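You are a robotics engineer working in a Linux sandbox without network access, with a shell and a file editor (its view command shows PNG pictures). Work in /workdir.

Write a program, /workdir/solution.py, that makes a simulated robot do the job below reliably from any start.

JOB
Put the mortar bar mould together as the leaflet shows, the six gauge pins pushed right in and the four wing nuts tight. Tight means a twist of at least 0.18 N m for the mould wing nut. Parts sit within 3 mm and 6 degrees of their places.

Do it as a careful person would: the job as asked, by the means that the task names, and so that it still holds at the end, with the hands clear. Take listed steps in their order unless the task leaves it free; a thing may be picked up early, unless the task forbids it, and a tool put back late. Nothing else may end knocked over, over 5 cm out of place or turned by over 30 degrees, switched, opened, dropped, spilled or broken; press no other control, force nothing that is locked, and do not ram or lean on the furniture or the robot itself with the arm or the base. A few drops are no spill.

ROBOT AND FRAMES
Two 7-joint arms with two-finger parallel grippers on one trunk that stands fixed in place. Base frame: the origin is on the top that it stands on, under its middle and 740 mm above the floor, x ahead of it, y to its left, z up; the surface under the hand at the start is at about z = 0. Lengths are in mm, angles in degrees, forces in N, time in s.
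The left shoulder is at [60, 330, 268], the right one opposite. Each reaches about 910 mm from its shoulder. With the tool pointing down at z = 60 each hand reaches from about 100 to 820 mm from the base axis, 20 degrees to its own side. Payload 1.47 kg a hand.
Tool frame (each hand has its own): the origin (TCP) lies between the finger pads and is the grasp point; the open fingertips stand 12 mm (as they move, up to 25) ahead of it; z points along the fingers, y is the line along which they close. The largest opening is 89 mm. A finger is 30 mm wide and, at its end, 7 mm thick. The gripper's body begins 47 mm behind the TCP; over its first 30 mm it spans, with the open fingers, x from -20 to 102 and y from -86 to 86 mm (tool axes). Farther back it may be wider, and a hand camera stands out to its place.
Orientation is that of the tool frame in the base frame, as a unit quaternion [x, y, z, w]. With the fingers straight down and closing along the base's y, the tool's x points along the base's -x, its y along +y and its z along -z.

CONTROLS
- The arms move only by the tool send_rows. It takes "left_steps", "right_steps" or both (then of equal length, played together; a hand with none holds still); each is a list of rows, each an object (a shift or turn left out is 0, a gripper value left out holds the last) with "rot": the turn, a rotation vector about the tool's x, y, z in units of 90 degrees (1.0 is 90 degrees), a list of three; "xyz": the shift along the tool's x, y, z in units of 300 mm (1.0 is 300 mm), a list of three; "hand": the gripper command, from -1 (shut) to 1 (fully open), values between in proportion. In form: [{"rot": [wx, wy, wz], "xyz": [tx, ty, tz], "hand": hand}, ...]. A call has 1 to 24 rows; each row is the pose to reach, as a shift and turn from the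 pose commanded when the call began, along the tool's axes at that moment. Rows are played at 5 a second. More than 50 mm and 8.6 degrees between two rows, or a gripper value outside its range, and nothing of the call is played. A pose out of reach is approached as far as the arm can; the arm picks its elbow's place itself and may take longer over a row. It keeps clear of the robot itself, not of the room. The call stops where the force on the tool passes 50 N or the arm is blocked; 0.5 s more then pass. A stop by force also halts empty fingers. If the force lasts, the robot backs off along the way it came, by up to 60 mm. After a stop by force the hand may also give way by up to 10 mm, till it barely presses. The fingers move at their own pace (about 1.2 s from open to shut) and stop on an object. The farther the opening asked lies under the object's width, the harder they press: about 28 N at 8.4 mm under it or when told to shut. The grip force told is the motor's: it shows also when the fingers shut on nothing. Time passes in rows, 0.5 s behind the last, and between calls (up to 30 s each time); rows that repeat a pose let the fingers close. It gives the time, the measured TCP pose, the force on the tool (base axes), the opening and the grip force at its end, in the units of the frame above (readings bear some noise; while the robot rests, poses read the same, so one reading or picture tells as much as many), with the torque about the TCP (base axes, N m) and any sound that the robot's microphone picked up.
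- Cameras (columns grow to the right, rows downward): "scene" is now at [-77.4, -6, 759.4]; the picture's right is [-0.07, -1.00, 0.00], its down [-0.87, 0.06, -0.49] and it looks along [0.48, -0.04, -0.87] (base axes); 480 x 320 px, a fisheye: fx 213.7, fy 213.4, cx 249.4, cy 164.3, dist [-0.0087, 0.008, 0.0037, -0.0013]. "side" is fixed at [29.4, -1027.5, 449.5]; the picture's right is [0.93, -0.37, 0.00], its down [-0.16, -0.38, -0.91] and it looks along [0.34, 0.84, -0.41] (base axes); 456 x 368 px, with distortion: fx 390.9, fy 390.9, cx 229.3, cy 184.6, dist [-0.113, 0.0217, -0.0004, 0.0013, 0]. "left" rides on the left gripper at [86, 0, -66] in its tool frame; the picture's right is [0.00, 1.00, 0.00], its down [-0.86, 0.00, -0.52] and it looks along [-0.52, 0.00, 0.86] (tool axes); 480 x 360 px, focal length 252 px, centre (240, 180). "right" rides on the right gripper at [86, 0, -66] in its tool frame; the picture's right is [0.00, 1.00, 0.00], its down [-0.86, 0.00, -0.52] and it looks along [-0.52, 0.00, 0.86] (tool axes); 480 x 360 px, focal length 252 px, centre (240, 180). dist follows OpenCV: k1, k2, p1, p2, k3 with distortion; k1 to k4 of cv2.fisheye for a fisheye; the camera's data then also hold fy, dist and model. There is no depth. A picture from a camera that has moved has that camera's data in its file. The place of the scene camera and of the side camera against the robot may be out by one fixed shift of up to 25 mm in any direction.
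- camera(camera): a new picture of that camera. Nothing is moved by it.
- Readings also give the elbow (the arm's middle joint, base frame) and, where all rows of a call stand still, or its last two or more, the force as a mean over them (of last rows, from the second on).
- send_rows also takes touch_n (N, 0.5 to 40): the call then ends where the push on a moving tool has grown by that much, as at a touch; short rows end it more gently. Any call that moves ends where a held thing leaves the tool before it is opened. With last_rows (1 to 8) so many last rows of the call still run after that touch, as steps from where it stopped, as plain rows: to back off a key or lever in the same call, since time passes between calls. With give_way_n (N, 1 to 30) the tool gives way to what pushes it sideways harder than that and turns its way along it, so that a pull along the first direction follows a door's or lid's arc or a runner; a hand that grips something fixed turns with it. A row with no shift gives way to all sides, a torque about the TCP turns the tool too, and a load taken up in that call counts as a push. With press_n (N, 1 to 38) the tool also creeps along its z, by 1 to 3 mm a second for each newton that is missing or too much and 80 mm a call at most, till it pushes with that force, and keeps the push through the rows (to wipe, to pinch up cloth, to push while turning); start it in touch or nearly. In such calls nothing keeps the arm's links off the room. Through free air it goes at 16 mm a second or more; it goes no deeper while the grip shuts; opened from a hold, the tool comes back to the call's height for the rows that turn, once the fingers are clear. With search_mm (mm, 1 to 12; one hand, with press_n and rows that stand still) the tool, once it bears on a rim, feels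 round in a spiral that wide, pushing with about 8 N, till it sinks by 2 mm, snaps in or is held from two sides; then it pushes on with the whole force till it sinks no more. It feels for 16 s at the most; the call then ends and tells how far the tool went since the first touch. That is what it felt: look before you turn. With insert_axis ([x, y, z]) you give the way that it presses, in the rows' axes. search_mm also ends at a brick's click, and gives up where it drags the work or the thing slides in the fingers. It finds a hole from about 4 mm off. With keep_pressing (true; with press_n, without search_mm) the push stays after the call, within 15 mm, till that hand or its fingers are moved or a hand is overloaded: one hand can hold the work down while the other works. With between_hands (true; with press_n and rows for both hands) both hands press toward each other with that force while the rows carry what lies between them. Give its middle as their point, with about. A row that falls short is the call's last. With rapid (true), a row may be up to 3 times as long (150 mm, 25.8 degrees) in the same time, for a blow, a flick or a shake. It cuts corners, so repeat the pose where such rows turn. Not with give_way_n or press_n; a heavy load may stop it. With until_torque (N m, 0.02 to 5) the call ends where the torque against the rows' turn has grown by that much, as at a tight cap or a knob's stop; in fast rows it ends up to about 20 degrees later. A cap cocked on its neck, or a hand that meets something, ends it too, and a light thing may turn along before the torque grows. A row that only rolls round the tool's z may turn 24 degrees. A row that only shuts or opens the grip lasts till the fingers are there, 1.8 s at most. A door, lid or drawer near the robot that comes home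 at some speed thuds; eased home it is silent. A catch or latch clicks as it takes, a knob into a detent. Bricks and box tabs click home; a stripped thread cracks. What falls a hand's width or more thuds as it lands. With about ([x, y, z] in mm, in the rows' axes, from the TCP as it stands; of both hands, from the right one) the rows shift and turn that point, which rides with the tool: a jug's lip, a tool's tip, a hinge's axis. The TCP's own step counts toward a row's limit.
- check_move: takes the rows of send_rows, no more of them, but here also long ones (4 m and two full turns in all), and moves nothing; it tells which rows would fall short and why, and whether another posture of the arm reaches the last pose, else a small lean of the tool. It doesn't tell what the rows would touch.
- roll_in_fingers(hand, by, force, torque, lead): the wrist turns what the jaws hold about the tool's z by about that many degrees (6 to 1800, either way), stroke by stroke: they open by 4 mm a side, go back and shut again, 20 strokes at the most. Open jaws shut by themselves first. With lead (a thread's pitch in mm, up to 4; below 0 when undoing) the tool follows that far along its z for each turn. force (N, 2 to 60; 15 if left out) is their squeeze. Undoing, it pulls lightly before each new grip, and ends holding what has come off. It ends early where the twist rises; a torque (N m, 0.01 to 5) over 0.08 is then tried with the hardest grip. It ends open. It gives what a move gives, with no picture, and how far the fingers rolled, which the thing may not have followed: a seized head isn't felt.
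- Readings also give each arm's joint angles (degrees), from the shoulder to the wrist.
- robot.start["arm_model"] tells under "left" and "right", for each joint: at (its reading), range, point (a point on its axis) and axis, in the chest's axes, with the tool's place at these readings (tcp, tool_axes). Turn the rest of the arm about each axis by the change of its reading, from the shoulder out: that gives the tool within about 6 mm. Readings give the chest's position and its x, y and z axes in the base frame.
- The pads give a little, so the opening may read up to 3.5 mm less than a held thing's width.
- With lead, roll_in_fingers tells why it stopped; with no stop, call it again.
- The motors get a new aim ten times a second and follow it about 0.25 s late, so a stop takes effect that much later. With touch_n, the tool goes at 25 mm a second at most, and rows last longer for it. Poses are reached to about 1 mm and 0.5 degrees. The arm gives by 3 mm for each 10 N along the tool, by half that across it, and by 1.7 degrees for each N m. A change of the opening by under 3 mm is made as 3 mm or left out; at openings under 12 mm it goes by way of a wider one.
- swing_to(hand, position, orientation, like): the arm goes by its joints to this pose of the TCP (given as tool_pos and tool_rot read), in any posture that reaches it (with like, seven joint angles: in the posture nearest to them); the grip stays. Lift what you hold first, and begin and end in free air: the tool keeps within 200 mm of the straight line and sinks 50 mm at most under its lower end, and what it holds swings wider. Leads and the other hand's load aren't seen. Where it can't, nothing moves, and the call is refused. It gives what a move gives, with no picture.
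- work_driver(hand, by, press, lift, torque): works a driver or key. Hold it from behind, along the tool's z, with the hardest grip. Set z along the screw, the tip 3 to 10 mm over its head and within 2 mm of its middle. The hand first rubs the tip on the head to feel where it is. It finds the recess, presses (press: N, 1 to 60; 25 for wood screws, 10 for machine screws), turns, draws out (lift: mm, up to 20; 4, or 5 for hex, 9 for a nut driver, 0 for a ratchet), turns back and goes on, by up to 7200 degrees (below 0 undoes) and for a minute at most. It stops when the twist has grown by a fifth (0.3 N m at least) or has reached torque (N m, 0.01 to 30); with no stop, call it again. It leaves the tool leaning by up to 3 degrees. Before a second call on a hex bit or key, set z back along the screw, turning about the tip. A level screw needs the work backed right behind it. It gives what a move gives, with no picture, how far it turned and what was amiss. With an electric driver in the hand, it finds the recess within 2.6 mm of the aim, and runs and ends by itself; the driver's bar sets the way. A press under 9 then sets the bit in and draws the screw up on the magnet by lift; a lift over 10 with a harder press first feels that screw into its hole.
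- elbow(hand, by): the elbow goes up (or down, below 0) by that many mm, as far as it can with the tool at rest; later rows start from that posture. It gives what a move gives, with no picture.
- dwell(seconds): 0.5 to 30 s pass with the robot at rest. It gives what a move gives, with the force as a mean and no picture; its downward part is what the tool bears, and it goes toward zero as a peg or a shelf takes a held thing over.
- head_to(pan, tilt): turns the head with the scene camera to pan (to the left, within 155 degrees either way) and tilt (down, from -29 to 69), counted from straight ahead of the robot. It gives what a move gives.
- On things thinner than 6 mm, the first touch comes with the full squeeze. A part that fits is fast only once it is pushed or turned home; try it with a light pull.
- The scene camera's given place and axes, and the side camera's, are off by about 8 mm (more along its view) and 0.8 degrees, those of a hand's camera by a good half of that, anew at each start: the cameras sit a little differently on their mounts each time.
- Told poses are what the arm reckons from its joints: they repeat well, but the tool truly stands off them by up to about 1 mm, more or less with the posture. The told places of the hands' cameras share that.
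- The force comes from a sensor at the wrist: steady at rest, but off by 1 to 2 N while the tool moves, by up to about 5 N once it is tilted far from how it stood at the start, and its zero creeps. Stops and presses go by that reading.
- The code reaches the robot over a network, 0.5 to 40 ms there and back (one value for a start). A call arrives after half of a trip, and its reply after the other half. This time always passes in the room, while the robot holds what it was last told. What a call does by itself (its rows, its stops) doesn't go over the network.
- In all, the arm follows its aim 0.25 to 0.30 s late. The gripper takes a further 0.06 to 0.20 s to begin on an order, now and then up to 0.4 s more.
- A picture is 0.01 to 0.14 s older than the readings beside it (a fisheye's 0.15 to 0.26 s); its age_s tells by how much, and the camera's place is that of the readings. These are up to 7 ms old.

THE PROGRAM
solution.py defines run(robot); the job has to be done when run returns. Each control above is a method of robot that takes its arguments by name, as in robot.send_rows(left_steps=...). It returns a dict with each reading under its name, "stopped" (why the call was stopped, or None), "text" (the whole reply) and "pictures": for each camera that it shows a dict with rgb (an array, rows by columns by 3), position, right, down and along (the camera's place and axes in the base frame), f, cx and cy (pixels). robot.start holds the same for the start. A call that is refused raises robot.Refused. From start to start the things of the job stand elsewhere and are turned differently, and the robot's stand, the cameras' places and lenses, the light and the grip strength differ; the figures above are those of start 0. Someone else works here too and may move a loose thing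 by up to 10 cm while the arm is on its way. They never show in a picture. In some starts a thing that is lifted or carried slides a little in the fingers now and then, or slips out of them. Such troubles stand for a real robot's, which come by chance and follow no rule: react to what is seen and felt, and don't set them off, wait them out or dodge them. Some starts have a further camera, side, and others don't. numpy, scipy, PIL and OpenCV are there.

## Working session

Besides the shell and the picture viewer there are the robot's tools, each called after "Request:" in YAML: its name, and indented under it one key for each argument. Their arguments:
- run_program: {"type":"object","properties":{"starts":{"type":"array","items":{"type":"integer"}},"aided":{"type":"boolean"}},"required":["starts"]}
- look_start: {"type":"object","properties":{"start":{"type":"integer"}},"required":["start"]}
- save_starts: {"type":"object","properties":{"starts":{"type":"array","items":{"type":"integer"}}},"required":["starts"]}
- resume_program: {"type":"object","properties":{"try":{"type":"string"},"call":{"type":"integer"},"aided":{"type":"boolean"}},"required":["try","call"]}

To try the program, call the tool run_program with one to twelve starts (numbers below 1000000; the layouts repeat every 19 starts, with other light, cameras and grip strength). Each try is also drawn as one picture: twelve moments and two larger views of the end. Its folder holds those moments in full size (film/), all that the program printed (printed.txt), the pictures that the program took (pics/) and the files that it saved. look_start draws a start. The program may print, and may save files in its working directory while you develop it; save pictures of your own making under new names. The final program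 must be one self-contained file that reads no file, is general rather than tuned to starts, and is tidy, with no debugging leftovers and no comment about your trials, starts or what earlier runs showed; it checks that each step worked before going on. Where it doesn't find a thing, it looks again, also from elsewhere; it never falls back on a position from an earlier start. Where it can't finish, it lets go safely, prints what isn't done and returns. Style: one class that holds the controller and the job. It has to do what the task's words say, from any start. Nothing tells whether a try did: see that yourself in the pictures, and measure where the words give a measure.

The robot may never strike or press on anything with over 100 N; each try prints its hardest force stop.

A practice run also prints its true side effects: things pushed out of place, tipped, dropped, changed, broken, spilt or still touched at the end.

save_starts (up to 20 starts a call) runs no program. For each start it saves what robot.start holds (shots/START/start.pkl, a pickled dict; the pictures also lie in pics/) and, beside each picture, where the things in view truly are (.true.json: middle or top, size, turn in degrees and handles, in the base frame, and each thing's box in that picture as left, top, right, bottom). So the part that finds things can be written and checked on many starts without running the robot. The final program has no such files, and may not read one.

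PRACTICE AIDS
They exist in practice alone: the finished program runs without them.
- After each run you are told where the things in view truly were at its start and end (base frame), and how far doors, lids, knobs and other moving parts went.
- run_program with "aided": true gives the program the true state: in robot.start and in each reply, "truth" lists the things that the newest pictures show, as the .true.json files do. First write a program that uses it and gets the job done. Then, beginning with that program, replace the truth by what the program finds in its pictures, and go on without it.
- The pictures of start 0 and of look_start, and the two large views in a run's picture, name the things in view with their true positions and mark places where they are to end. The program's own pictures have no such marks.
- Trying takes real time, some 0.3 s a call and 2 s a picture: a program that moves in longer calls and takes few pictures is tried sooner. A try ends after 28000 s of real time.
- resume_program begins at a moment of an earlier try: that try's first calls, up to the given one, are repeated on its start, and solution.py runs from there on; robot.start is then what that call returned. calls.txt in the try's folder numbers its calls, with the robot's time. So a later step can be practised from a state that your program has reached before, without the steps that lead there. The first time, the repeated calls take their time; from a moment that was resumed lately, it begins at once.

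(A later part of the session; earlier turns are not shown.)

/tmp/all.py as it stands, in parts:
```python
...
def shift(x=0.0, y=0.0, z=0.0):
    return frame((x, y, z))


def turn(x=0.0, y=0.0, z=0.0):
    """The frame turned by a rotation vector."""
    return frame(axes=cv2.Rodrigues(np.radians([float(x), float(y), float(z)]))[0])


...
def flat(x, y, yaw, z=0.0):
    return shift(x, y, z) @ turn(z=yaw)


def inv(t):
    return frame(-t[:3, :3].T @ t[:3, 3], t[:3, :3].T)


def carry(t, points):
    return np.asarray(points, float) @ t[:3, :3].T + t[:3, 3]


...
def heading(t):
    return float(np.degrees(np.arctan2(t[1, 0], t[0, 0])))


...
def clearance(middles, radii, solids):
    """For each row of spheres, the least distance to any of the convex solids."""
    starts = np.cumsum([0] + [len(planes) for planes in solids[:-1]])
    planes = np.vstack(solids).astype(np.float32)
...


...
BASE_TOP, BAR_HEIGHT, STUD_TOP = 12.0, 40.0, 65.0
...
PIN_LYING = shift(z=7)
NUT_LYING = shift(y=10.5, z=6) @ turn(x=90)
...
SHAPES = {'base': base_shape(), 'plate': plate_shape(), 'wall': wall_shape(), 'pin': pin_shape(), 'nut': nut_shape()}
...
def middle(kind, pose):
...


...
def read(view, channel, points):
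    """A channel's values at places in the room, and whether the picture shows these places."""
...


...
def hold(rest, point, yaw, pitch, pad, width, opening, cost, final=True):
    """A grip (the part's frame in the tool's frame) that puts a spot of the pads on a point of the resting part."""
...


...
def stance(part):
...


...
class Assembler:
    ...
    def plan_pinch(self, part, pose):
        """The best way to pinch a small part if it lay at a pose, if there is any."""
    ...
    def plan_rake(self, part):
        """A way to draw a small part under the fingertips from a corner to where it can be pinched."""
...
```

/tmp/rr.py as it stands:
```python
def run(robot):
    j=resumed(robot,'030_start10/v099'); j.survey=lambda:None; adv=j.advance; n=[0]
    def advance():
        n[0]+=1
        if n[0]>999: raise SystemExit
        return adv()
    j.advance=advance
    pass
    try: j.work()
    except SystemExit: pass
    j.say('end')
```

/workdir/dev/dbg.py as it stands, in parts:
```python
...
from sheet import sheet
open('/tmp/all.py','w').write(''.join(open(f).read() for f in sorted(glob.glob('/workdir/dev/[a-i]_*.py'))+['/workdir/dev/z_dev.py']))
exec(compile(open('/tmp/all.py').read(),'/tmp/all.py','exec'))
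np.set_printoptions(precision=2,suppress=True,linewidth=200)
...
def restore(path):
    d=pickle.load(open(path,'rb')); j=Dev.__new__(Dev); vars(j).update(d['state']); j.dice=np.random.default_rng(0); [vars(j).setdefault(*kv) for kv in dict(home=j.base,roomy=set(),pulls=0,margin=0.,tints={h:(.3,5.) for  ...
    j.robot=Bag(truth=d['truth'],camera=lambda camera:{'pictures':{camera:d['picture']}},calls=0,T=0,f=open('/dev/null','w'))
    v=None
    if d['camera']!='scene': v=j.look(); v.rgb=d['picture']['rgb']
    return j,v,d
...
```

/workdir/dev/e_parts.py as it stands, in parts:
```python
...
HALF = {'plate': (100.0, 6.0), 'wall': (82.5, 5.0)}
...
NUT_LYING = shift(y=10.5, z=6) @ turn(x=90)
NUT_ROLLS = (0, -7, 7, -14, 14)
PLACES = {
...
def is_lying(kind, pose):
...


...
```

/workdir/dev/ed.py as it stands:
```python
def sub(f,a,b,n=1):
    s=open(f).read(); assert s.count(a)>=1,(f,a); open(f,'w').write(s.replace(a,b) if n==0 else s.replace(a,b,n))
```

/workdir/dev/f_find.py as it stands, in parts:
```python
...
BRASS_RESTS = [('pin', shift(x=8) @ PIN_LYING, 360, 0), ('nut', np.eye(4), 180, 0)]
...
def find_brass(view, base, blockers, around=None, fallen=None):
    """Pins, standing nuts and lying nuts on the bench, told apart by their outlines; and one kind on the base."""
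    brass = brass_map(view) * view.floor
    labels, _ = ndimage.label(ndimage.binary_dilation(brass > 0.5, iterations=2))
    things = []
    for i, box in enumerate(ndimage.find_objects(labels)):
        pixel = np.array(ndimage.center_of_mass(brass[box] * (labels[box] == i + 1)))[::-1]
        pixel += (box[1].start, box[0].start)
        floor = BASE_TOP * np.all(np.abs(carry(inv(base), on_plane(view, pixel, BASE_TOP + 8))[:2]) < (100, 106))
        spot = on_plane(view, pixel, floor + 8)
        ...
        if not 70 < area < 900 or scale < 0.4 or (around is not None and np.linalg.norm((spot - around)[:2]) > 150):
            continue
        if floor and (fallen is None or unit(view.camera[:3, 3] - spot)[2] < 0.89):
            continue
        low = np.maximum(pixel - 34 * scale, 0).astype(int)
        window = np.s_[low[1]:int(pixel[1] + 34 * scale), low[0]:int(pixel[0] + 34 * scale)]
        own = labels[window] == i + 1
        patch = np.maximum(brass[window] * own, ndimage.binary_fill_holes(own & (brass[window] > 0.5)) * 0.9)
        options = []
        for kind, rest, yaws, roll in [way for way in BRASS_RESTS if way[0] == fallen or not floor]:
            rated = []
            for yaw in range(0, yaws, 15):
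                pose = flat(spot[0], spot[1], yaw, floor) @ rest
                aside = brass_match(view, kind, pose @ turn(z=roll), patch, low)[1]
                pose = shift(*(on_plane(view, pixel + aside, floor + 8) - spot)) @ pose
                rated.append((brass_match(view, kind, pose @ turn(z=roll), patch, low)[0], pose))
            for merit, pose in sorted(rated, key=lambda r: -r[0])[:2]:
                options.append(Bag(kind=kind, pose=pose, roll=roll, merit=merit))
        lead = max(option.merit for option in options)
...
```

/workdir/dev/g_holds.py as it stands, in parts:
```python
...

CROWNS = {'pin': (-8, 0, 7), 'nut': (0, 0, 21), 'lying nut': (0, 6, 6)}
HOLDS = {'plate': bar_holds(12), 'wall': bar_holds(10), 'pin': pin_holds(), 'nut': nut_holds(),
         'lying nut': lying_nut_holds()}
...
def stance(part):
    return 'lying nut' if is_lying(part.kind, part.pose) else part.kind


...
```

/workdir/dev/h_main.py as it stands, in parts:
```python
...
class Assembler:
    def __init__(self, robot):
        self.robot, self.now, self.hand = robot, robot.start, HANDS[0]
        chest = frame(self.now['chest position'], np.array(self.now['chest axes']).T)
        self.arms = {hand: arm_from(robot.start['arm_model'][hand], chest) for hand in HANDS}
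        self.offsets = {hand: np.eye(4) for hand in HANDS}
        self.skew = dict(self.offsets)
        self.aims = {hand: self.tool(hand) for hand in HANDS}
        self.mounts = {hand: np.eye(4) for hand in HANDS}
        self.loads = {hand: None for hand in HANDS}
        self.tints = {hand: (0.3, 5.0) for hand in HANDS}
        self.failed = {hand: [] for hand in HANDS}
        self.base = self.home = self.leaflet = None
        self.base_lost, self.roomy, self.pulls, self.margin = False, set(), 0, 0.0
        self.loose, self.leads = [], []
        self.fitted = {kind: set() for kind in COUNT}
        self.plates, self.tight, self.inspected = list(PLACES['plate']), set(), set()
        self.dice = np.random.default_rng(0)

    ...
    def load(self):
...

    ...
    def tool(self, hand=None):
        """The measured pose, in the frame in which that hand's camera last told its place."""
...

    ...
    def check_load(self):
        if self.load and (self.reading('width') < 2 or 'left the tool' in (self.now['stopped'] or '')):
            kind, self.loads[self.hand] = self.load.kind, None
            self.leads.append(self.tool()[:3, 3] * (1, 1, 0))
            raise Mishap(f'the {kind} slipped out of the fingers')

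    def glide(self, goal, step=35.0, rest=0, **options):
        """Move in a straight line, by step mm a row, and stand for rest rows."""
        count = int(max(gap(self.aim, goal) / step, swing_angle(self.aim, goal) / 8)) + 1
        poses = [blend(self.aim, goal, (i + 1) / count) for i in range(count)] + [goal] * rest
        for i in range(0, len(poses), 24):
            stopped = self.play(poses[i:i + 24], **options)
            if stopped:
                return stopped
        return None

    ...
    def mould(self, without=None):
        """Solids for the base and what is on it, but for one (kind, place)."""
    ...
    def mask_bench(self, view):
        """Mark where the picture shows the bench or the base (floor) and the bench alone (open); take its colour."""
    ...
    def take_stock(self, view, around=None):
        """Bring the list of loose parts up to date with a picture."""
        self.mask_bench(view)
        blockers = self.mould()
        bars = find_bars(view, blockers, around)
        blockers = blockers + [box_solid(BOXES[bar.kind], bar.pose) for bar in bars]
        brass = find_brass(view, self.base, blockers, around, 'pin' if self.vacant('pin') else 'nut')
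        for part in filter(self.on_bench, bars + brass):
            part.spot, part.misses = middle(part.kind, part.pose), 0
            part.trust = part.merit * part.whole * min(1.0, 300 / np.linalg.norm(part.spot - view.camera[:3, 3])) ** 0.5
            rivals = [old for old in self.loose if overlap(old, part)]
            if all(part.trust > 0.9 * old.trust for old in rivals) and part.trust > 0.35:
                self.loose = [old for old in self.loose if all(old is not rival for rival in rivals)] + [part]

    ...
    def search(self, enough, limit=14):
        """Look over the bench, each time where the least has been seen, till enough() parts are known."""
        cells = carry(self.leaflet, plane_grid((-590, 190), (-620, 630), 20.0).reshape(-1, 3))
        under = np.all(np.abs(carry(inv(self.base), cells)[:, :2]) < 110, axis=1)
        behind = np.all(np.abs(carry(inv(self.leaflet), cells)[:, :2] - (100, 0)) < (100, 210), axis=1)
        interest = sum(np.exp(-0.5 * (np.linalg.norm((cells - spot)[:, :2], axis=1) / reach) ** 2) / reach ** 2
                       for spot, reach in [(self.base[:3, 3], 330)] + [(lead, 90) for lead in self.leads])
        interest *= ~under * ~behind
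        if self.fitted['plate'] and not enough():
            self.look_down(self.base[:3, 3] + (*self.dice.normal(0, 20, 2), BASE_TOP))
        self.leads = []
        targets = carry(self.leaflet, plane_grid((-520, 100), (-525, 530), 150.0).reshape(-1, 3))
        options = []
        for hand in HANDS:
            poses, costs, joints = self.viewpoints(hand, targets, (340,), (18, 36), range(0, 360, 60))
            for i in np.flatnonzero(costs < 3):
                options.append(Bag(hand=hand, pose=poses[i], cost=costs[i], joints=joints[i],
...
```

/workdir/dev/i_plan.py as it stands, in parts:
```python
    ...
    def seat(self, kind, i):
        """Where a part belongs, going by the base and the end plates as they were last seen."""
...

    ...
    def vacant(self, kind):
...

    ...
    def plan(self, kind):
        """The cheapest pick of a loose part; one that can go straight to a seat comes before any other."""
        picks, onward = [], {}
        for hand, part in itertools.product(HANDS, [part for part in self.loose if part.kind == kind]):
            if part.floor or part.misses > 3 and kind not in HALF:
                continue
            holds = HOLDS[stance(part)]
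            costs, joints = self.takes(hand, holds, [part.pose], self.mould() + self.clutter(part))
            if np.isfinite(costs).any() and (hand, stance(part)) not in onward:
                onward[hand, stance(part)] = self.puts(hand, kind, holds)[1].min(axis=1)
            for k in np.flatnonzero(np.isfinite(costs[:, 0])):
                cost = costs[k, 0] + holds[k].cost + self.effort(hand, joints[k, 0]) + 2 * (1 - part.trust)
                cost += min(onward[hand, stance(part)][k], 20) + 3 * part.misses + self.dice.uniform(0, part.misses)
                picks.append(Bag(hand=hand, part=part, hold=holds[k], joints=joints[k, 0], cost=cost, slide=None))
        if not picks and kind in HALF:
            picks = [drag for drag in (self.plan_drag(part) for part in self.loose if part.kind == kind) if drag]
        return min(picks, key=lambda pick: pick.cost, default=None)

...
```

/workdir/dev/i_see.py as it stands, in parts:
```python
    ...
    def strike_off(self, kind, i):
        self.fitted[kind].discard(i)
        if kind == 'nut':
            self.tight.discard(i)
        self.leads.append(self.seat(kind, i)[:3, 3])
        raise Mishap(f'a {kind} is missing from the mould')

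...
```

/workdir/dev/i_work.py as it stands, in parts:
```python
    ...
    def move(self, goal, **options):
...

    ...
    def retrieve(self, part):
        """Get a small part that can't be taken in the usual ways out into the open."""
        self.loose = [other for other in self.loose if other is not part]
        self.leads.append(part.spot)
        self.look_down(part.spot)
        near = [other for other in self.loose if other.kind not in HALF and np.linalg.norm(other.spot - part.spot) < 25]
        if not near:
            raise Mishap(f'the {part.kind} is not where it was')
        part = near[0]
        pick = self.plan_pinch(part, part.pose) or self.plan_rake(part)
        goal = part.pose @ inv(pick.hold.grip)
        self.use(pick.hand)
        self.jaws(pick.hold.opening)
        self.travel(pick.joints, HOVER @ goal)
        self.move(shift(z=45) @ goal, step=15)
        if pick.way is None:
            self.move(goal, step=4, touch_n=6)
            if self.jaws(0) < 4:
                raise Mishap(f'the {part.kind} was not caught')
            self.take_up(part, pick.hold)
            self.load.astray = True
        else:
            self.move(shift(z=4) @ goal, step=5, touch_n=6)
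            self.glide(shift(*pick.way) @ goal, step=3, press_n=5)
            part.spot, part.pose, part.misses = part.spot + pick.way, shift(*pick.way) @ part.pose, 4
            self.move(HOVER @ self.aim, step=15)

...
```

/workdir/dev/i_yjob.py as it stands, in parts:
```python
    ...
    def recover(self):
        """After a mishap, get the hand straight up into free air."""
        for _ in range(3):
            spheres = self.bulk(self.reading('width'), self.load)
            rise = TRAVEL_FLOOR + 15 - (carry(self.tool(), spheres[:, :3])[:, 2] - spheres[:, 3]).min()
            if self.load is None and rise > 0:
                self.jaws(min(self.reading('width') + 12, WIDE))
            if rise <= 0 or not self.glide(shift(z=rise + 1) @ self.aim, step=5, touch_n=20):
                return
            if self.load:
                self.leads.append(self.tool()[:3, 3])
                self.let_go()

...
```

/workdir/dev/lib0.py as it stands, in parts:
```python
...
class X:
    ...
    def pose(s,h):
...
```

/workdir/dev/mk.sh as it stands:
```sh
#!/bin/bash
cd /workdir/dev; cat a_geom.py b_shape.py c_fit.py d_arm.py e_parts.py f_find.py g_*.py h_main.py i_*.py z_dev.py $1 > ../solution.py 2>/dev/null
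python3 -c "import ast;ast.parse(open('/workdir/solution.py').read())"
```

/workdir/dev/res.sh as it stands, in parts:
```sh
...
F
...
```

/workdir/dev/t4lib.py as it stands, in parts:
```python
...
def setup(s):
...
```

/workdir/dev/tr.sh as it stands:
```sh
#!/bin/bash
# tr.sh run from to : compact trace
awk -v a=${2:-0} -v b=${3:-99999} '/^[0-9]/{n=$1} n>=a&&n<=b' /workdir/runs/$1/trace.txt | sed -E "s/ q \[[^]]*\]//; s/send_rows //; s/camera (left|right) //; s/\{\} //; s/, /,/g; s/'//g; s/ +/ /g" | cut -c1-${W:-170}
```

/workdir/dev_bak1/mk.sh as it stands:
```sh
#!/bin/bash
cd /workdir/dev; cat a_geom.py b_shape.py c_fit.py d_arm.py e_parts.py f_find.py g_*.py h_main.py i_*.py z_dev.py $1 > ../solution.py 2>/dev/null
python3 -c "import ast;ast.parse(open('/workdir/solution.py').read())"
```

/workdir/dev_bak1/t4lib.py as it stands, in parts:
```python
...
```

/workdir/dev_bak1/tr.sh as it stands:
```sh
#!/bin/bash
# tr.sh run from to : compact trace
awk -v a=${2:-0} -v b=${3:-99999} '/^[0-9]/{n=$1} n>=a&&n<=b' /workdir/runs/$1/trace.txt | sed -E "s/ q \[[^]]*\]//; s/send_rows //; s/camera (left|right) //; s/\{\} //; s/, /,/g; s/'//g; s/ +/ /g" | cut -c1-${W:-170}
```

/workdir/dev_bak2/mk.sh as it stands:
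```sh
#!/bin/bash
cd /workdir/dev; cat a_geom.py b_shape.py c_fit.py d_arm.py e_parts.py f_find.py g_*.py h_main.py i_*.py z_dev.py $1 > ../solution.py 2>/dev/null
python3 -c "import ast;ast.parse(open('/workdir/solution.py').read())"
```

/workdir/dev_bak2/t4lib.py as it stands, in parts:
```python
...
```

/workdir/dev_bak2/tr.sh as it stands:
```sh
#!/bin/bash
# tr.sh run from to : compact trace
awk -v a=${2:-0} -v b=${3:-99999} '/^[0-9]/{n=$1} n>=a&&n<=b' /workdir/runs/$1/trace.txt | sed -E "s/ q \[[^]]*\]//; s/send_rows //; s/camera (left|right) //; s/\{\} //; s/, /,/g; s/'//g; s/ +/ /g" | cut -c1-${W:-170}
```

```bash
cd /workdir/dev; cat > t24.py <<'E'
"pinch / rake plans for parts lying on the base"
from t4lib import *
rng=np.random.default_rng(int(sys.argv[1]))
for n in range(int(sys.argv[2])):
    s=rng.integers(19); j=setup(s); j.loose=[]
    kind=['pin','nut','nut'][n%3]
    j.fitted['plate']={0,1}; j.fitted['wall']={0,1,2,3}; j.fitted['pin']=set(range(6)) if kind=='nut' else {0,4}
    rest={0:PIN_LYING,1:NUT_LYING,2:np.eye(4)}[n%3]
    while True:
        p=j.base@flat(rng.uniform(-100,100),rng.uniform(-105,105),rng.uniform(0,360),BASE_TOP)@rest
        pts=carry(p,SHAPES[kind].points)
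        if clearance(pts[None],np.zeros(len(pts)),j.mould()[1:])[0]>0.2 and np.all(np.abs(carry(inv(j.base),middle(kind,p))[:2])<(99,105)): break
    part=Bag(kind=kind,pose=p,spot=middle(kind,p),floor=BASE_TOP,misses=0,trust=.8); j.loose=[part]
    t=time.time(); r=j.plan_pinch(part,p); how='pinch'
    if r is None:
        how='rake'
        try: r=j.plan_rake(part)
        except Mishap: r=None
    print(s,stance(part),carry(inv(j.base),part.spot).round(),round(heading(inv(j.base)@p)),how,None if r is None else (r.hand,r.hold.pitch,r.hold.opening,r.way),f'{time.time()-t:.0f}s',flush=True)
E
(timeout 500 python3 t24.py 1 15 > /tmp/a.txt &  timeout 500 python3 t24.py 2 15 > /tmp/b.txt; wait); cat /tmp/a.txt /tmp/b.txt
```

```text
8 pin [-36. -20.  19.] -62 pinch ('left', 0, np.float64(54.0), None) 0s
9 lying nut [ -3. 101.  18.] -14 pinch ('left', 0, np.float64(48.0), None) 0s
1 nut [  8. -47.  22.] 58 pinch ('left', 0, np.float64(36.0), None) 0s
13 pin [38. 64. 19.] 69 pinch ('left', 0, np.float64(54.0), None) 0s
10 lying nut [ -45. -104.   18.] -128 pinch ('right', 0, np.float64(48.0), None) 0s
15 nut [38.  0. 22.] 28 rake ('left', 0, 0, array([-20.84,  21.58,   0.  ])) 1s
1 pin [-25.  97.  19.] -135 pinch ('left', 0, np.float64(48.0), None) 0s
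9 lying nut [   1. -101.   18.] 178 pinch ('left', 0, np.float64(48.0), None) 0s
11 nut [-43.  52.  22.] 159 rake ('left', 0, 0, array([ 17.21, -24.57,   0.  ])) 1s
18 pin [ 4. 57. 19.] -169 pinch ('left', 0, np.float64(54.0), None) 0s
16 lying nut [ 43. -47.  18.] 48 rake ('left', 0, 0, array([ 18.05, -23.96,   0.  ])) 1s
11 nut [  7. -10.  22.] -15 pinch ('left', 0, np.float64(48.0), None) 0s
5 pin [62. 33. 19.] -56 rake ('left', 0, 0, array([28.37,  9.77,  0.  ])) 1s
18 lying nut [-48. -49.  18.] 104 rake ('left', 0, 0, array([-4.18, 29.71,  0.  ])) 1s
12 nut [ -67. -100.   22.] 24 pinch ('left', 0, np.float64(48.0), None) 0s
15 pin [ 1. 88. 19.] -90 pinch ('left', 0, np.float64(54.0), None) 0s
4 lying nut [ -41. -103.   18.] -62 pinch ('left', 0, np.float64(36.0), None) 0s
9 nut [-36. -95.  22.] 140 pinch ('left', 0, np.float64(36.0), None) 0s
2 pin [-23.   5.  19.] 2 pinch ('left', 0, np.float64(54.0), None) 0s
16 lying nut [ 23. -45.  18.] -33 pinch ('left', 0, np.float64(48.0), None) 0s
2 nut [13. 57. 22.] 23 pinch ('left', 0, np.float64(48.0), None) 0s
15 pin [77. 63. 19.] 19 pinch ('left', 0, np.float64(54.0), None) 0s
3 lying nut [42. 50. 18.] -10 rake ('left', 0, 0, array([-29.71,   4.18,   0.  ])) 1s
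14 nut [ 4. 37. 22.] 178 pinch ('left', 0, np.float64(48.0), None) 0s
5 pin [61. 46. 19.] -33 rake ('left', 0, 0, array([28.37,  9.77,  0.  ])) 1s
18 lying nut [ 47. -49.  18.] 4 rake ('left', 0, 0, array([  4.18, -29.71,   0.  ])) 1s
5 nut [-51.   6.  22.] 153 rake ('left', 0, 0, array([-28.37,  -9.77,   0.  ])) 1s
16 pin [-12. -45.  19.] 151 pinch ('left', 0, np.float64(54.0), None) 0s
12 lying nut [-47.  49.  18.] 21 rake ('left', 0, 0, array([-13.62,  26.73,   0.  ])) 1s
17 nut [ -57. -100.   22.] 116 pinch ('left', 0, np.float64(24.0), None) 0s
```

```bash
cd /workdir/dev; W=150 ./tr.sh 030_start9 0 99999 | grep -n -E "#|v18[0-9]" | grep -A40 -E "v17[89]|v180" | head -70; ./res.sh 030_start9/v186 6
```

```text
1081:809 v180 [fit_next,pick_up,pick_up]
1082: # load nut 0.82 138 [-0.1 0.2 -0. 0.4 -1. -0.7] err[ 1.3 -1.1 -0.1] yaw-0.4 tilt90
1083: # ASIDE lying nut False 1 [809 t=1422.6 real=2821]
1085:811 v181 [deliver,set_aside,set_aside]
1086: # load nut 0.76 137 [ 0. 0.1 0. 0.3 0.3 -0.6] err[ 1.6 0.8 -0.2] yaw0.4 tilt91
1089: # MISHAP Mishap(the nut slipped out of the fingers) [fit_next,deliver,set_aside,set_aside,glide,play,check_load]
1094:818 v182 [advance,fit_next,search]
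1095: # PICK right lying nut [246. -43. 6.] -35 50 True 4.5
1101:824 v183 [pick_up,grasp,locate]
1104:827 v184 [pick_up,pick_up,grasp]
1109:832 v185 [fit_next,pick_up,pick_up]
1110: # load nut 0.87 158 [ 0.1 -0.2 -0. 0.3 -0.8 -0.4] err[0.2 0.5 0.3] yaw1.1 tilt90
1113: # MISHAP Mishap(the nut slipped out of the fingers) [fit_next,deliver,travel,check_load]
1116:837 v186 [advance,fit_next,search]
1118:839 v187 [advance,fit_next,search]
1120:841 v188 [advance,fit_next,search]
1122:843 v189 [advance,fit_next,search]
1162: # STEP fit_next (nut,) False 1544.2
1198: # STEP fit_next (nut,) False 1595.8
1233: # STEP fit_next (nut,) False 1643.7
1274: # STEP fit_next (nut,) False 1701.8
1314: # STEP fit_next (nut,) False 1758.8
1353: # STEP fit_next (nut,) False 1810.0
1394: # STEP fit_next (nut,) False 1863.8
1434: # STEP fit_next (nut,) False 1920.1
1472: # STEP fit_next (nut,) False 1972.5
1512: # STEP fit_next (nut,) False 2028.3
1552: # STEP fit_next (nut,) False 2080.4
1592: # STEP fit_next (nut,) False 2132.7
1633: # STEP fit_next (nut,) False 2189.5
1673: # STEP fit_next (nut,) False 2244.4
1676: # end [1382 t=2248.5 real=3568]
spy call 837 t 1476.0
['836 1476.0 s camera\n']
```

Request:
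resume_program:
  try: "030_start9"
  call: 836
  aided: true

```text
start 9: the program ran to its end; ended at 1556 s after 58 calls; force stops 0; side effects: none; picture: runs/033_start9/film.png
truly, at the start (base frame, mm): mould base middle [465.0, -18.0, 33.0], turned -179.0 degrees; end plate middle [643.0, 115.0, 20.0], turned -175.0 degrees; gauge pin middle [653.0, -109.0, 7.0], turned 167.0 degrees; gauge pin middle [704.0, -23.0, 7.0], turned -33.0 degrees; gauge pin middle [752.0, -169.0, 7.0], turned 14.0 degrees; mould wall middle [794.0, 207.0, 20.0], turned 108.0 degrees; mould wall middle [861.0, 18.0, 20.0], turned 169.0 degrees; end plate middle [290.0, 17.0, 20.0], turned 170.0 degrees; gauge pin middle [166.0, -153.0, 7.0], turned -1.0 degrees; gauge pin middle [316.0, -139.0, 7.0], turned 17.0 degrees; mould wall middle [225.0, 224.0, 20.0], turned 100.0 degrees; mould wall middle [100.0, -16.0, 20.0], turned 75.0 degrees; mould wing nut middle [480.0, -175.0, 6.0], turned 29.0 degrees; mould wing nut middle [684.0, -196.0, 11.0], turned -157.0 degrees; mould wing nut middle [334.0, -188.0, 6.0], turned 100.0 degrees; mould wing nut middle [240.0, -185.0, 6.0], turned -43.0 degrees
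truly, at the end (base frame, mm): mould base middle [465.0, -18.0, 33.0], turned -179.0 degrees; end plate middle [379.0, -20.0, 32.0], turned 1.0 degrees; gauge pin middle [552.0, 33.0, 32.0], turned -179.0 degrees; gauge pin middle [376.0, 30.0, 32.0], turned 1.0 degrees; gauge pin middle [553.0, -67.0, 32.0], turned -179.0 degrees; mould wall middle [466.0, -93.0, 32.0], turned 1.0 degrees; mould wall middle [465.0, -43.0, 32.0], turned -179.0 degrees; end plate middle [550.0, -17.0, 32.0], turned -179.0 degrees; gauge pin middle [340.0, 33.0, 7.0], turned 160.0 degrees; gauge pin middle [377.0, -70.0, 32.0], turned 1.0 degrees; gauge pin middle [377.0, -20.0, 32.0], turned 1.0 degrees; mould wall middle [464.0, 57.0, 32.0], turned -179.0 degrees; mould wall middle [464.0, 7.0, 32.0], turned 1.0 degrees; mould wing nut middle [236.0, 41.0, 11.0], turned -86.0 degrees; mould wing nut middle [549.0, 74.0, 69.0], turned -142.0 degrees; mould wing nut middle [377.0, 71.0, 69.0], turned 31.0 degrees
```

```bash
cd /workdir/dev; cat ../runs/033_start9/printed.txt | tail; W=170 ./tr.sh 033_start9 0 999
```

```text
1 swing_to right 0 t 1479.5 [432.2,-1.7,153.5] F [-0.4,-0.7,0.3] T [0.11,-0.05,0.03] w 87.6 0.0 
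2 right 1 t 1480.2 [432.1,-1.7,154.0] F [-0.5,-0.5,0.5] T [0.08,-0.05,0.02] w 87.6 0.1 
3 v001 [search,look_down,look_at]
 # mould 0.89 611 [ 0.24 1.46 0.33 -0.5 0.29 0.42 0.02 -0.17 0.41 -0.03] err[ 0.2 0.4 -33.5] yaw-0.3 tilt0
4 swing_to right 0 t 1483.3 [357.9,175.5,248.9] F [-0.6,-0.4,0.3] T [0.08,-0.08,0.02] w 87.6 0.1 
5 v002 [advance,fit_next,search]
 # STEP fit_next (nut,) False 1483.3
 # PICK right lying nut [267. -5. 6.] 0 50 True 21.9
6 right 1 t 1485.0 [358.3,175.2,248.9] F [-0.4,-0.5,0.3] T [0.09,-0.06,0.01] w 69.5 0.0 
7 swing_to right 0 t 1487.9 [269.6,-2.8,123.8] F [-0.5,-0.9,0.1] T [0.14,-0.08,-0.02] w 69.5 0.1 
8 v003 [pick_up,grasp,locate]
9 right 1 t 1489.4 [269.7,-2.5,123.7] F [-0.4,-0.7,0.0] T [0.11,-0.07,-0.02] w 49.6 0.0 
10 right 5 t 1490.9 [269.8,-3.9,63.2] F [-0.3,-0.3,0.0] T [0.06,-0.05,-0.02] w 49.6 0.0 
11 v004 [pick_up,pick_up,grasp]
12 right 2 t 1492.3 [268.7,-4.4,55.5] F [0.1,-0.9,0.7] T [0.13,0.0,-0.01] w 49.6 0.1 
13 right 1 t 1493.6 [268.7,-4.7,55.8] F [-0.5,-0.4,0.1] T [0.08,-0.09,-0.01] w 17.7 0.2 
14 right 7 {touch_n: 6} t 1495.3 [269.0,-3.4,44.4] F [-0.4,-0.4,0.6] T [0.06,-0.08,-0.02] w 17.7 0.1 stopped in row 6 (right hand): the force on the tool changed by as mu
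15 right 2 t 1496.2 [268.9,-4.3,43.6] F [-0.9,0.1,5.7] T [0.05,-0.09,-0.03] w 17.7 0.9 
16 right 1 t 1498.0 [268.8,-4.3,43.8] F [-0.3,-0.5,0.0] T [0.08,-0.06,-0.02] w 50.4 0.0 
17 right 4 {touch_n: 6} t 1499.3 [268.1,-6.1,23.2] F [0.0,-0.2,0.4] T [0.04,-0.03,-0.01] w 50.4 0.0 
18 right 1 t 1500.7 [268.2,-5.3,25.1] F [-0.7,-0.7,3.7] T [0.03,-0.04,-0.01] w 35.1 27.8 
19 right 7 t 1502.6 [268.2,-6.2,123.7] F [-0.3,-0.1,-0.3] T [0.03,-0.06,-0.03] w 35.1 28.2 
20 v005 [fit_next,pick_up,pick_up]
 # load nut 0.42 162 ASTRAY [-0.6 0.2 -0. -0. -0.1 -1.1 -1.8] same err[-3.5 -1.8 -4.2] yaw-13.4 tilt180
 # ASIDE lying nut True 1 [20 t=1502.6 real=32]
21 swing_to right 0 t 1509.8 [236.1,41.1,125.0] F [-0.2,-0.3,0.1] T [0.05,-0.04,-0.02] w 35.1 28.3 
22 v006 [deliver,set_aside,set_aside]
 # load nut 0.38 161 ASTRAY [-0.4 0.2 -0. -0.1 -0.2 -0.7 -2.5] same err[ 4.2 -1.2 -4. ] yaw-14.1 tilt180
23 right 6 t 1511.6 [236.9,41.3,36.9] F [-0.3,-0.4,0.5] T [0.06,-0.06,-0.02] w 35.1 28.1 
24 right 13 {touch_n: 4} t 1514.7 [237.0,41.3,25.3] F [-0.7,0.1,1.0] T [0.01,-0.1,-0.01] w 35.1 28.0 
25 right 1 t 1515.9 [237.1,41.4,24.2] F [-0.5,-0.2,0.0] T [0.04,-0.09,-0.01] w 50.0 0.1 
26 right 3 t 1517.0 [237.0,40.8,124.6] F [-0.2,-0.8,-0.1] T [0.12,-0.04,-0.02] w 50.0 0.1 
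 # STEP fit_next (nut,) False 1517.0
 # PICK right lying nut [240. 40. 6.] -35 50 True 3.3
27 right 1 t 1518.5 [237.2,41.1,124.5] F [-0.1,-0.7,0.2] T [0.11,-0.02,-0.02] w 69.9 0.0 
28 swing_to right 0 t 1520.2 [233.3,41.7,128.4] F [0.1,-0.2,0.0] T [0.01,0.02,0.01] w 69.9 0.1 
29 v007 [pick_up,grasp,locate]
30 right 1 t 1521.6 [233.0,41.5,128.4] F [-0.2,-0.2,-0.1] T [0.01,-0.01,0.01] w 50.0 0.2 
31 right 5 t 1523.2 [234.2,42.1,67.6] F [0.1,-0.2,-0.1] T [0.02,0.0,0.01] w 50.0 0.1 
32 v008 [pick_up,pick_up,grasp]
 # MISHAP Mishap(the nut is not clear to see) [advance,fit_next,pick_up,pick_up,grasp]
33 right 1 t 1524.7 [234.0,42.1,67.7] F [0.0,-0.1,-0.2] T [0.01,-0.01,0.0] w 61.9 0.0 
34 right 10 {touch_n: 20} t 1527.2 [234.6,42.1,115.1] F [-0.8,0.2,-0.2] T [-0.04,-0.1,-0.02] w 61.9 0.0 
 # PICK right lying nut [241. 41. 6.] -35 50 True 6.6
35 right 1 t 1528.5 [234.6,42.0,114.9] F [-0.7,0.3,-0.2] T [-0.05,-0.09,-0.02] w 69.9 0.1 
36 swing_to right 0 t 1529.4 [233.9,42.5,128.3] F [-0.7,-0.2,0.2] T [0.01,-0.06,0.02] w 69.9 0.1 
37 v009 [pick_up,grasp,locate]
38 right 1 t 1531.1 [233.9,42.5,127.9] F [-0.7,-0.2,0.1] T [0.02,-0.06,0.03] w 50.0 0.0 
39 right 5 t 1532.6 [234.4,42.2,67.4] F [-0.5,0.1,0.2] T [-0.01,-0.04,0.01] w 50.0 0.0 
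40 v010 [pick_up,pick_up,grasp]
 # MISHAP Mishap(the nut is not clear to see) [advance,fit_next,pick_up,pick_up,grasp]
41 right 1 t 1534.0 [234.6,42.1,67.5] F [-0.4,0.0,0.2] T [-0.01,-0.03,0.01] w 61.9 0.1 
42 right 10 {touch_n: 20} t 1536.6 [235.0,42.6,114.5] F [-0.7,-0.1,-0.2] T [-0.01,-0.1,0.0] w 61.9 0.0 
 # PICK right lying nut [241. 41. 6.] -35 50 True 10.7
43 right 1 t 1538.1 [235.1,42.7,114.3] F [-0.6,-0.1,-0.1] T [0.0,-0.07,0.0] w 69.9 0.0 
44 swing_to right 0 t 1539.0 [233.1,42.5,128.6] F [-0.6,0.1,-0.6] T [-0.03,-0.11,-0.01] w 69.9 0.1 
45 v011 [pick_up,grasp,locate]
46 right 1 t 1540.5 [233.2,42.3,128.3] F [-0.6,0.1,-0.5] T [-0.03,-0.11,-0.01] w 50.0 0.0 
47 right 5 t 1542.1 [234.9,42.4,66.9] F [-0.4,-0.1,0.2] T [0.01,-0.03,0.01] w 50.0 0.1 
48 v012 [pick_up,pick_up,grasp]
 # MISHAP Mishap(the nut is not clear to see) [advance,fit_next,pick_up,pick_up,grasp]
49 right 1 t 1543.6 [234.8,42.4,67.0] F [-0.4,-0.2,0.1] T [0.01,-0.03,0.01] w 61.9 0.1 
50 right 10 {touch_n: 20} t 1546.1 [234.7,42.7,115.4] F [-0.4,0.0,0.4] T [0.01,0.0,0.0] w 61.9 0.0 
 # PICK right lying nut [241. 41. 6.] -35 50 True 13.8
51 right 1 t 1547.7 [234.6,42.4,115.0] F [-0.4,0.0,0.3] T [0.0,0.0,0.0] w 69.9 0.0 
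52 swing_to right 0 t 1548.6 [233.5,42.7,128.3] F [-0.3,0.4,0.2] T [-0.05,0.0,-0.04] w 69.9 0.1 
53 v013 [pick_up,grasp,locate]
54 right 1 t 1550.1 [233.4,42.8,127.3] F [-0.5,0.0,0.3] T [-0.01,-0.02,0.0] w 50.0 0.1 
55 right 5 t 1551.7 [233.8,41.9,67.4] F [-0.2,-0.2,0.3] T [0.03,0.01,0.01] w 50.0 0.0 
56 v014 [pick_up,pick_up,grasp]
 # MISHAP Mishap(the nut is not clear to see) [advance,fit_next,pick_up,pick_up,grasp]
57 right 1 t 1553.2 [233.7,41.9,67.5] F [-0.2,-0.3,0.3] T [0.03,0.01,0.02] w 61.9 0.1 
58 right 10 {touch_n: 20} t 1555.7 [234.2,41.5,113.9] F [-0.2,-0.2,0.3] T [0.02,0.01,0.01] w 61.9 0.1 
 # end [58 t=1555.7 real=99]
```

```bash
cd /workdir/dev; cat v.py; RAW=1 python3 v.py 033_start9 1 4 5 8; grep -n -E "# (pin|MISHAP|ASIDE|PICK.*pin)" ../runs/030_start9/trace.txt | cut -c1-160
```

```text
"python3 v.py run n n n : pictures with model overlay"
from dbg import *
run=sys.argv[1]; ims=[]; scale=int(os.environ.get('Z',1))
for n in sys.argv[2:]:
    j,v,d=restore(f'/workdir/runs/{run}/v{int(n):03d}.pkl'); C=inv(v.camera)
    if os.environ.get('RAW'): ims.append(cv2.resize(v.rgb,None,fx=scale,fy=scale,interpolation=cv2.INTER_CUBIC)); continue
    try:
        if j.load: j.sight_load(v)
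    except Mishap as m: print(m)
    r=j.fit_mould(v,j.base); print(n,d['where'],'mould',round(r.score,2),r.count)
    if r.score>.5: j.base,j.plates=r.base,r.plates
    I={}
    things=[(k,j.seat(k,i)) for k in('wall','pin') for i in j.fitted[k]]+[('plate',j.base@j.plates[i]) for i in j.fitted['plate']]
    bl=[p for k,t in things for p in placed_solids(SHAPES[k],C@t)]
    draw([(v,SHAPES['base'],C@j.base,bl,False)]+[(v,SHAPES[k],C@t,[],False) for k,t in things if k=='plate'],scale,(255,0,0),I)
    draw([(v,SHAPES[p.kind],C@p.pose,[],False) for p in j.loose],scale,(0,0,255),I)
    if j.load: draw([(v,SHAPES[j.load.kind],C@v.tool@j.load.grip,[],False)],scale,(255,255,0),I)
    ims+=list(I.values())
sheet(ims,'/workdir/pics/s.png',min(len(ims),3 if scale==1 else 2),1)
444:   # MISHAP Mishap('the wall did not go in') ['fit_next', 'deliver', 'lower_bar']
539:   # MISHAP Mishap('the wall did not go in') ['fit_next', 'deliver', 'lower_bar']
634:   # MISHAP Mishap('the wall did not go in') ['fit_next', 'deliver', 'lower_bar']
636:   # ASIDE wall False 4 [455 t=790.1 real=1821]
694:   # PICK right pin [ 654. -109.    7.] 0 32 True 1.7
723:   # PICK right pin [ 752. -170.    7.] 0 32 True 2.1
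736:   # ASIDE pin False 1 [530 t=914.0 real=2035]
745:   # PICK right pin [241.  76.   7.] 0 32 True 2.1
774:   # PICK left pin [ 166. -152.    7.] 0 32 True 2.1
791:   # MISHAP Mishap('the pin slipped out of the fingers') ['fit_next', 'deliver', 'travel', 'check_load']
795:   # PICK left pin [180. -45.   7.] 0 32 True 1.4
826:   # PICK left pin [ 316. -138.    7.] 0 32 True 1.6
855:   # PICK right pin [705. -24.   7.] 0 32 True 2.8
887:   # PICK right pin [313.  75.   7.] 0 32 True 3.9
891:   # MISHAP Mishap('the pin is not where it was') ['fit_next', 'pick_up', 'pick_up', 'grasp', 'locate']
892:   # PICK right pin [306.  -6.   7.] 0 32 True 1.7
925:   # pin 0 -0.1 err[0.1 1.2 0.1] yaw-0.8 tilt15
926:   # pin 1 -0.6 err[-0.1  1.2  0.1] yaw0.2 tilt5
927:   # pin 2 -0.3 err[0.7 1.2 0.1] yaw0.2 tilt3
933:   # pin 3 0.1 err[-0.6  0.2 -0.9] yaw0.3 tilt15
934:   # pin 4 -0.1 err[-0.9  1.2 -0.9] yaw-0.7 tilt105
935:   # pin 5 -0.3 err[-0.2  0.2 -0.9] yaw0.3 tilt6
1031:   # MISHAP Mishap('the nut did not go onto its stud') ['fit_next', 'deliver', 'start_nut']
1033:   # ASIDE lying nut True 2 [769 t=1354.5 real=2736]
1083:   # ASIDE lying nut False 1 [809 t=1422.6 real=2821]
1089:   # MISHAP Mishap('the nut slipped out of the fingers') ['fit_next', 'deliver', 'set_aside', 'set_aside', 'glide', 'play', 'check_load']
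1113:   # MISHAP Mishap('the nut slipped out of the fingers') ['fit_next', 'deliver', 'travel', 'check_load']
```

View /workdir/pics/s.png

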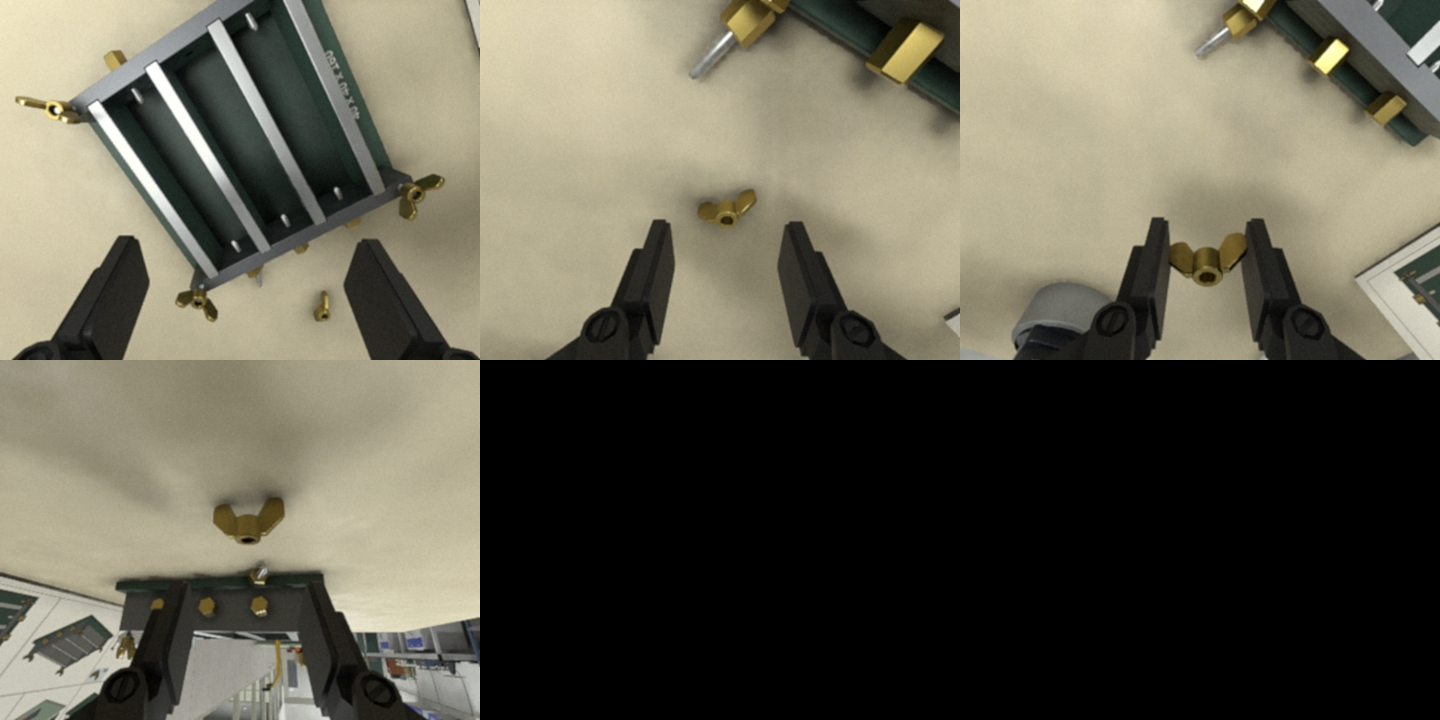

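```bash
cd /workdir/dev; python3 - <<'E'
import pickle,glob
for n in range(1,9):
    d=pickle.load(open(f'/workdir/runs/033_start9/v{n:03d}.pkl','rb'))
    print(n,[(t['centre'],t['yaw'],t['tilt']) for t in d['truth'] if t['name']=='mould wing nut' and t['centre'][0]<330])
# statistics of nut tilts on the bench in all runs
import collections
C=collections.Counter()
for p in glob.glob('/workdir/runs/0[23]*/v*.pkl'):
    d=pickle.load(open(p,'rb'))
    for t in d.get('truth') or []:
        if t['name']=='mould wing nut' and t['centre'][2]<14: C[(p.split('/')[3],round(t['tilt']/10)*10)]+=1
print(sorted(k for k in C if k[1] not in (0,90)))
E
```

```text
1 [([267.0, -6.0, 11.0], 138.0, 180)]
2 [([267.0, -6.0, 11.0], 138.0, 180)]
3 [([267.0, -6.0, 11.0], 138.0, 180)]
4 [([267.0, -6.0, 11.0], 138.0, 180)]
5 [([268.0, -6.0, 109.0], 138.0, 180)]
6 [([235.0, 41.0, 110.0], -86.0, 180)]
7 [([236.0, 41.0, 11.0], -86.0, 180)]
8 [([236.0, 41.0, 11.0], -86.0, 180)]
[('027_start3', 110), ('033_start9', 180)]
```

```bash
cd /workdir/dev; python3 - <<'E'
from ed import sub
sub('e_parts.py',"NUT_ROLLS =","NUT_UPTURNED = shift(z=21) @ turn(x=180)\nNUT_TOPPLING = shift(z=29) @ turn(x=200)\nNUT_ROLLS =")
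sub('f_find.py',"""        options = []
        for kind, rest, yaws, roll in [way for way in BRASS_RESTS if way[0] == fallen or not floor]:
""","""        options, rests = [], BRASS_RESTS + [('nut', NUT_UPTURNED, 180, 0)] * (fallen == 'nut')
        for kind, rest, yaws, roll in [way for way in rests if way[0] == fallen or not floor]:
""")
sub('f_find.py','''"""Pins, standing nuts and lying nuts on the bench, told apart by their outlines; and one kind on the base."""''',
 '''"""Pins and nuts on the bench, told apart by their outlines; a kind that has fallen may also lie on the base."""''')
sub('g_holds.py',"""    return 'lying nut' if is_lying(part.kind, part.pose) else part.kind
""","""    if part.kind == 'nut' and part.pose[2, 2] < 0.5:
        return 'lying nut' if is_lying(part.kind, part.pose) else 'upturned nut'
    return part.kind
""")
sub('g_holds.py',"'lying nut': (0, 6, 6)}","'lying nut': (0, 6, 6), 'upturned nut': (0, 0, 0)}")
sub('h_main.py',"""        brass = find_brass(view, self.base, blockers, around, 'pin' if self.vacant('pin') else 'nut')
""","""        fallen = ('pin' if self.vacant('pin') else 'nut') if self.spilt else None
        brass = find_brass(view, self.base, blockers, around, fallen)
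""")
sub('h_main.py',"self.loose, self.leads = [], []","self.loose, self.leads, self.spilt = [], [], False")
sub('h_main.py',"""            self.leads.append(self.tool()[:3, 3] * (1, 1, 0))
            raise""","""            self.lose(self.tool())
            raise""")
sub('h_main.py',"""    def glide(self, goal""",'''    def lose(self, pose):
        """Note that a part has fallen from there."""
        self.leads.append(pose[:3, 3] * (1, 1, 0))
        self.spilt = True

    def glide(self, goal''')
sub('h_main.py',"if self.fitted['plate'] and not enough():","if self.spilt and not enough():")
sub('i_see.py',"self.leads.append(self.seat(kind, i)[:3, 3])","self.lose(self.seat(kind, i))")
sub('i_yjob.py',"self.leads.append(self.tool()[:3, 3])","self.lose(self.tool())")
sub('i_plan.py',"if part.floor or part.misses > 3 and kind not in HALF:","if part.floor or stance(part) not in HOLDS or (part.misses > 3 and kind not in HALF):")
sub('i_work.py',"""        part = near[0]
        pick =""","""        if stance(near[0]) != stance(part):
            return
        part = near[0]
        pick =""")
sub('i_work.py',"""            self.load.astray = True
        else:
            self.move(shift(z=4) @ goal""","""            self.load.astray = True
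            if self.load.stance == 'upturned nut':
                # Set down aslant, it falls onto its side.
                self.load.stance, self.load.grip = 'lying nut', self.load.grip @ inv(NUT_TOPPLING) @ NUT_LYING
        else:
            self.move(shift(z=4) @ goal""")
sub('z_dev.py',"pulls=0,margin=0.,","pulls=0,margin=0.,spilt=True,")
sub('dbg.py',"pulls=0,margin=0.,","pulls=0,margin=0.,spilt=True,")
E
cat > t25.py <<'E'
"stances found against truth, with the upturned rest allowed"
from dbg import *
import collections
for run in sys.argv[1:]:
    C=collections.Counter()
    for p in sorted(glob.glob(f'/workdir/runs/{run}/v*.pkl')):
        d=pickle.load(open(p,'rb'))
        if not {'search','locate'}&set(d['where']) or len(d['state']['fitted']['pin'])<6 or sum(C.values())>60: continue
        j,v,d=restore(p); j.mask_bench(v)
        for f in find_brass(v,j.base,j.mould(),None,'nut'):
            m=middle(f.kind,f.pose); T=[t for t in d['truth'] if t['name'] in('gauge pin','mould wing nut') and t['centre'][2]<28]
            t=min(T,key=lambda t:np.linalg.norm(np.array(t['centre'])-m)) if T else None
            if t is None or np.linalg.norm(np.array(t['centre'])-m)>20 or f.merit*f.whole<.35: continue
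            tr='pin' if 'pin' in t['name'] else ['nut','lying nut','upturned nut'][round(t['tilt']/90)]
            C[tr,stance(f)]+=1
            if tr!=stance(f) or 'upt' in tr: print(p[14:-4],d['where'][-1],tr,'->',stance(f),f'{f.merit:.2f} {f.score:.2f}',f.whole,(m-t['centre']).round(1))
    print(run,dict(C),flush=True)
E
(timeout 550 python3 t25.py 033_start9 030_start0 030_start3 030_start9 > /tmp/a.txt &  timeout 550 python3 t25.py 030_start1 030_start5 027_start2 027_start1 > /tmp/b.txt; wait); cat /tmp/a.txt /tmp/b.txt
```

```text
030_start1 {('nut', 'nut'): 11, ('lying nut', 'lying nut'): 3}
030_start5 {('lying nut', 'lying nut'): 4}
027_start2 {('lying nut', 'lying nut'): 3, ('nut', 'nut'): 2}
027_start1 {}Traceback (most recent call last):
  File "/workdir/dev/t25.py", line 2, in <module>
    from dbg import *
  File "/workdir/dev/dbg.py", line 6, in <module>
    np.set_printoptions(precision=2,suppress=True,linewidth=200)
    ^^
NameError: name 'np' is not defined
```

```bash
cd /workdir/dev; python3 - <<'E'
from ed import sub
sub('dbg.py',"open('/tmp/all.py','w').write(''.join(open(f).read() for f in sorted(glob.glob('/workdir/dev/[a-i]_*.py'))+['/workdir/dev/z_dev.py']))\nexec(compile(open('/tmp/all.py').read(),'/tmp/all.py','exec'))",
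"SRC=''.join(open(f).read() for f in sorted(glob.glob('/workdir/dev/[a-i]_*.py'))+['/workdir/dev/z_dev.py']); open('/tmp/all.py','w').write(SRC)\nexec(compile(SRC,'/tmp/all.py','exec'))")
E
timeout 550 python3 t25.py 033_start9 030_start0 030_start3 030_start9
```

```text
033_start9/v001 look_at upturned nut -> upturned nut 0.86 0.80 1.0 [ 1.1  0.9 -0.5]
033_start9/v002 search upturned nut -> upturned nut 0.87 0.69 1.0 [ 0.6  1.7 -0.5]
033_start9/v003 locate upturned nut -> upturned nut 0.92 0.75 1.0 [-0.3  0.4 -0.5]
033_start9/v007 locate upturned nut -> upturned nut 0.93 0.75 1.0 [ 1.1  0.  -0.5]
033_start9/v009 locate upturned nut -> upturned nut 0.91 0.68 1.0 [ 0.7  0.4 -0.5]
033_start9/v011 locate upturned nut -> upturned nut 0.91 0.69 1.0 [ 0.6  0.5 -0.5]
033_start9/v013 locate upturned nut -> upturned nut 0.92 0.69 1.0 [ 0.7  0.6 -0.5]
033_start9 {('upturned nut', 'upturned nut'): 7}
030_start0 {('nut', 'nut'): 1, ('lying nut', 'lying nut'): 5}
030_start3 {('lying nut', 'lying nut'): 4}
030_start9 {('nut', 'nut'): 1, ('lying nut', 'lying nut'): 11}
```

```bash
cd /workdir/dev; ./res.sh 030_start9/v186 999
```

```text
spy call 837 t 1476.0
['836 1476.0 s camera\n']
```

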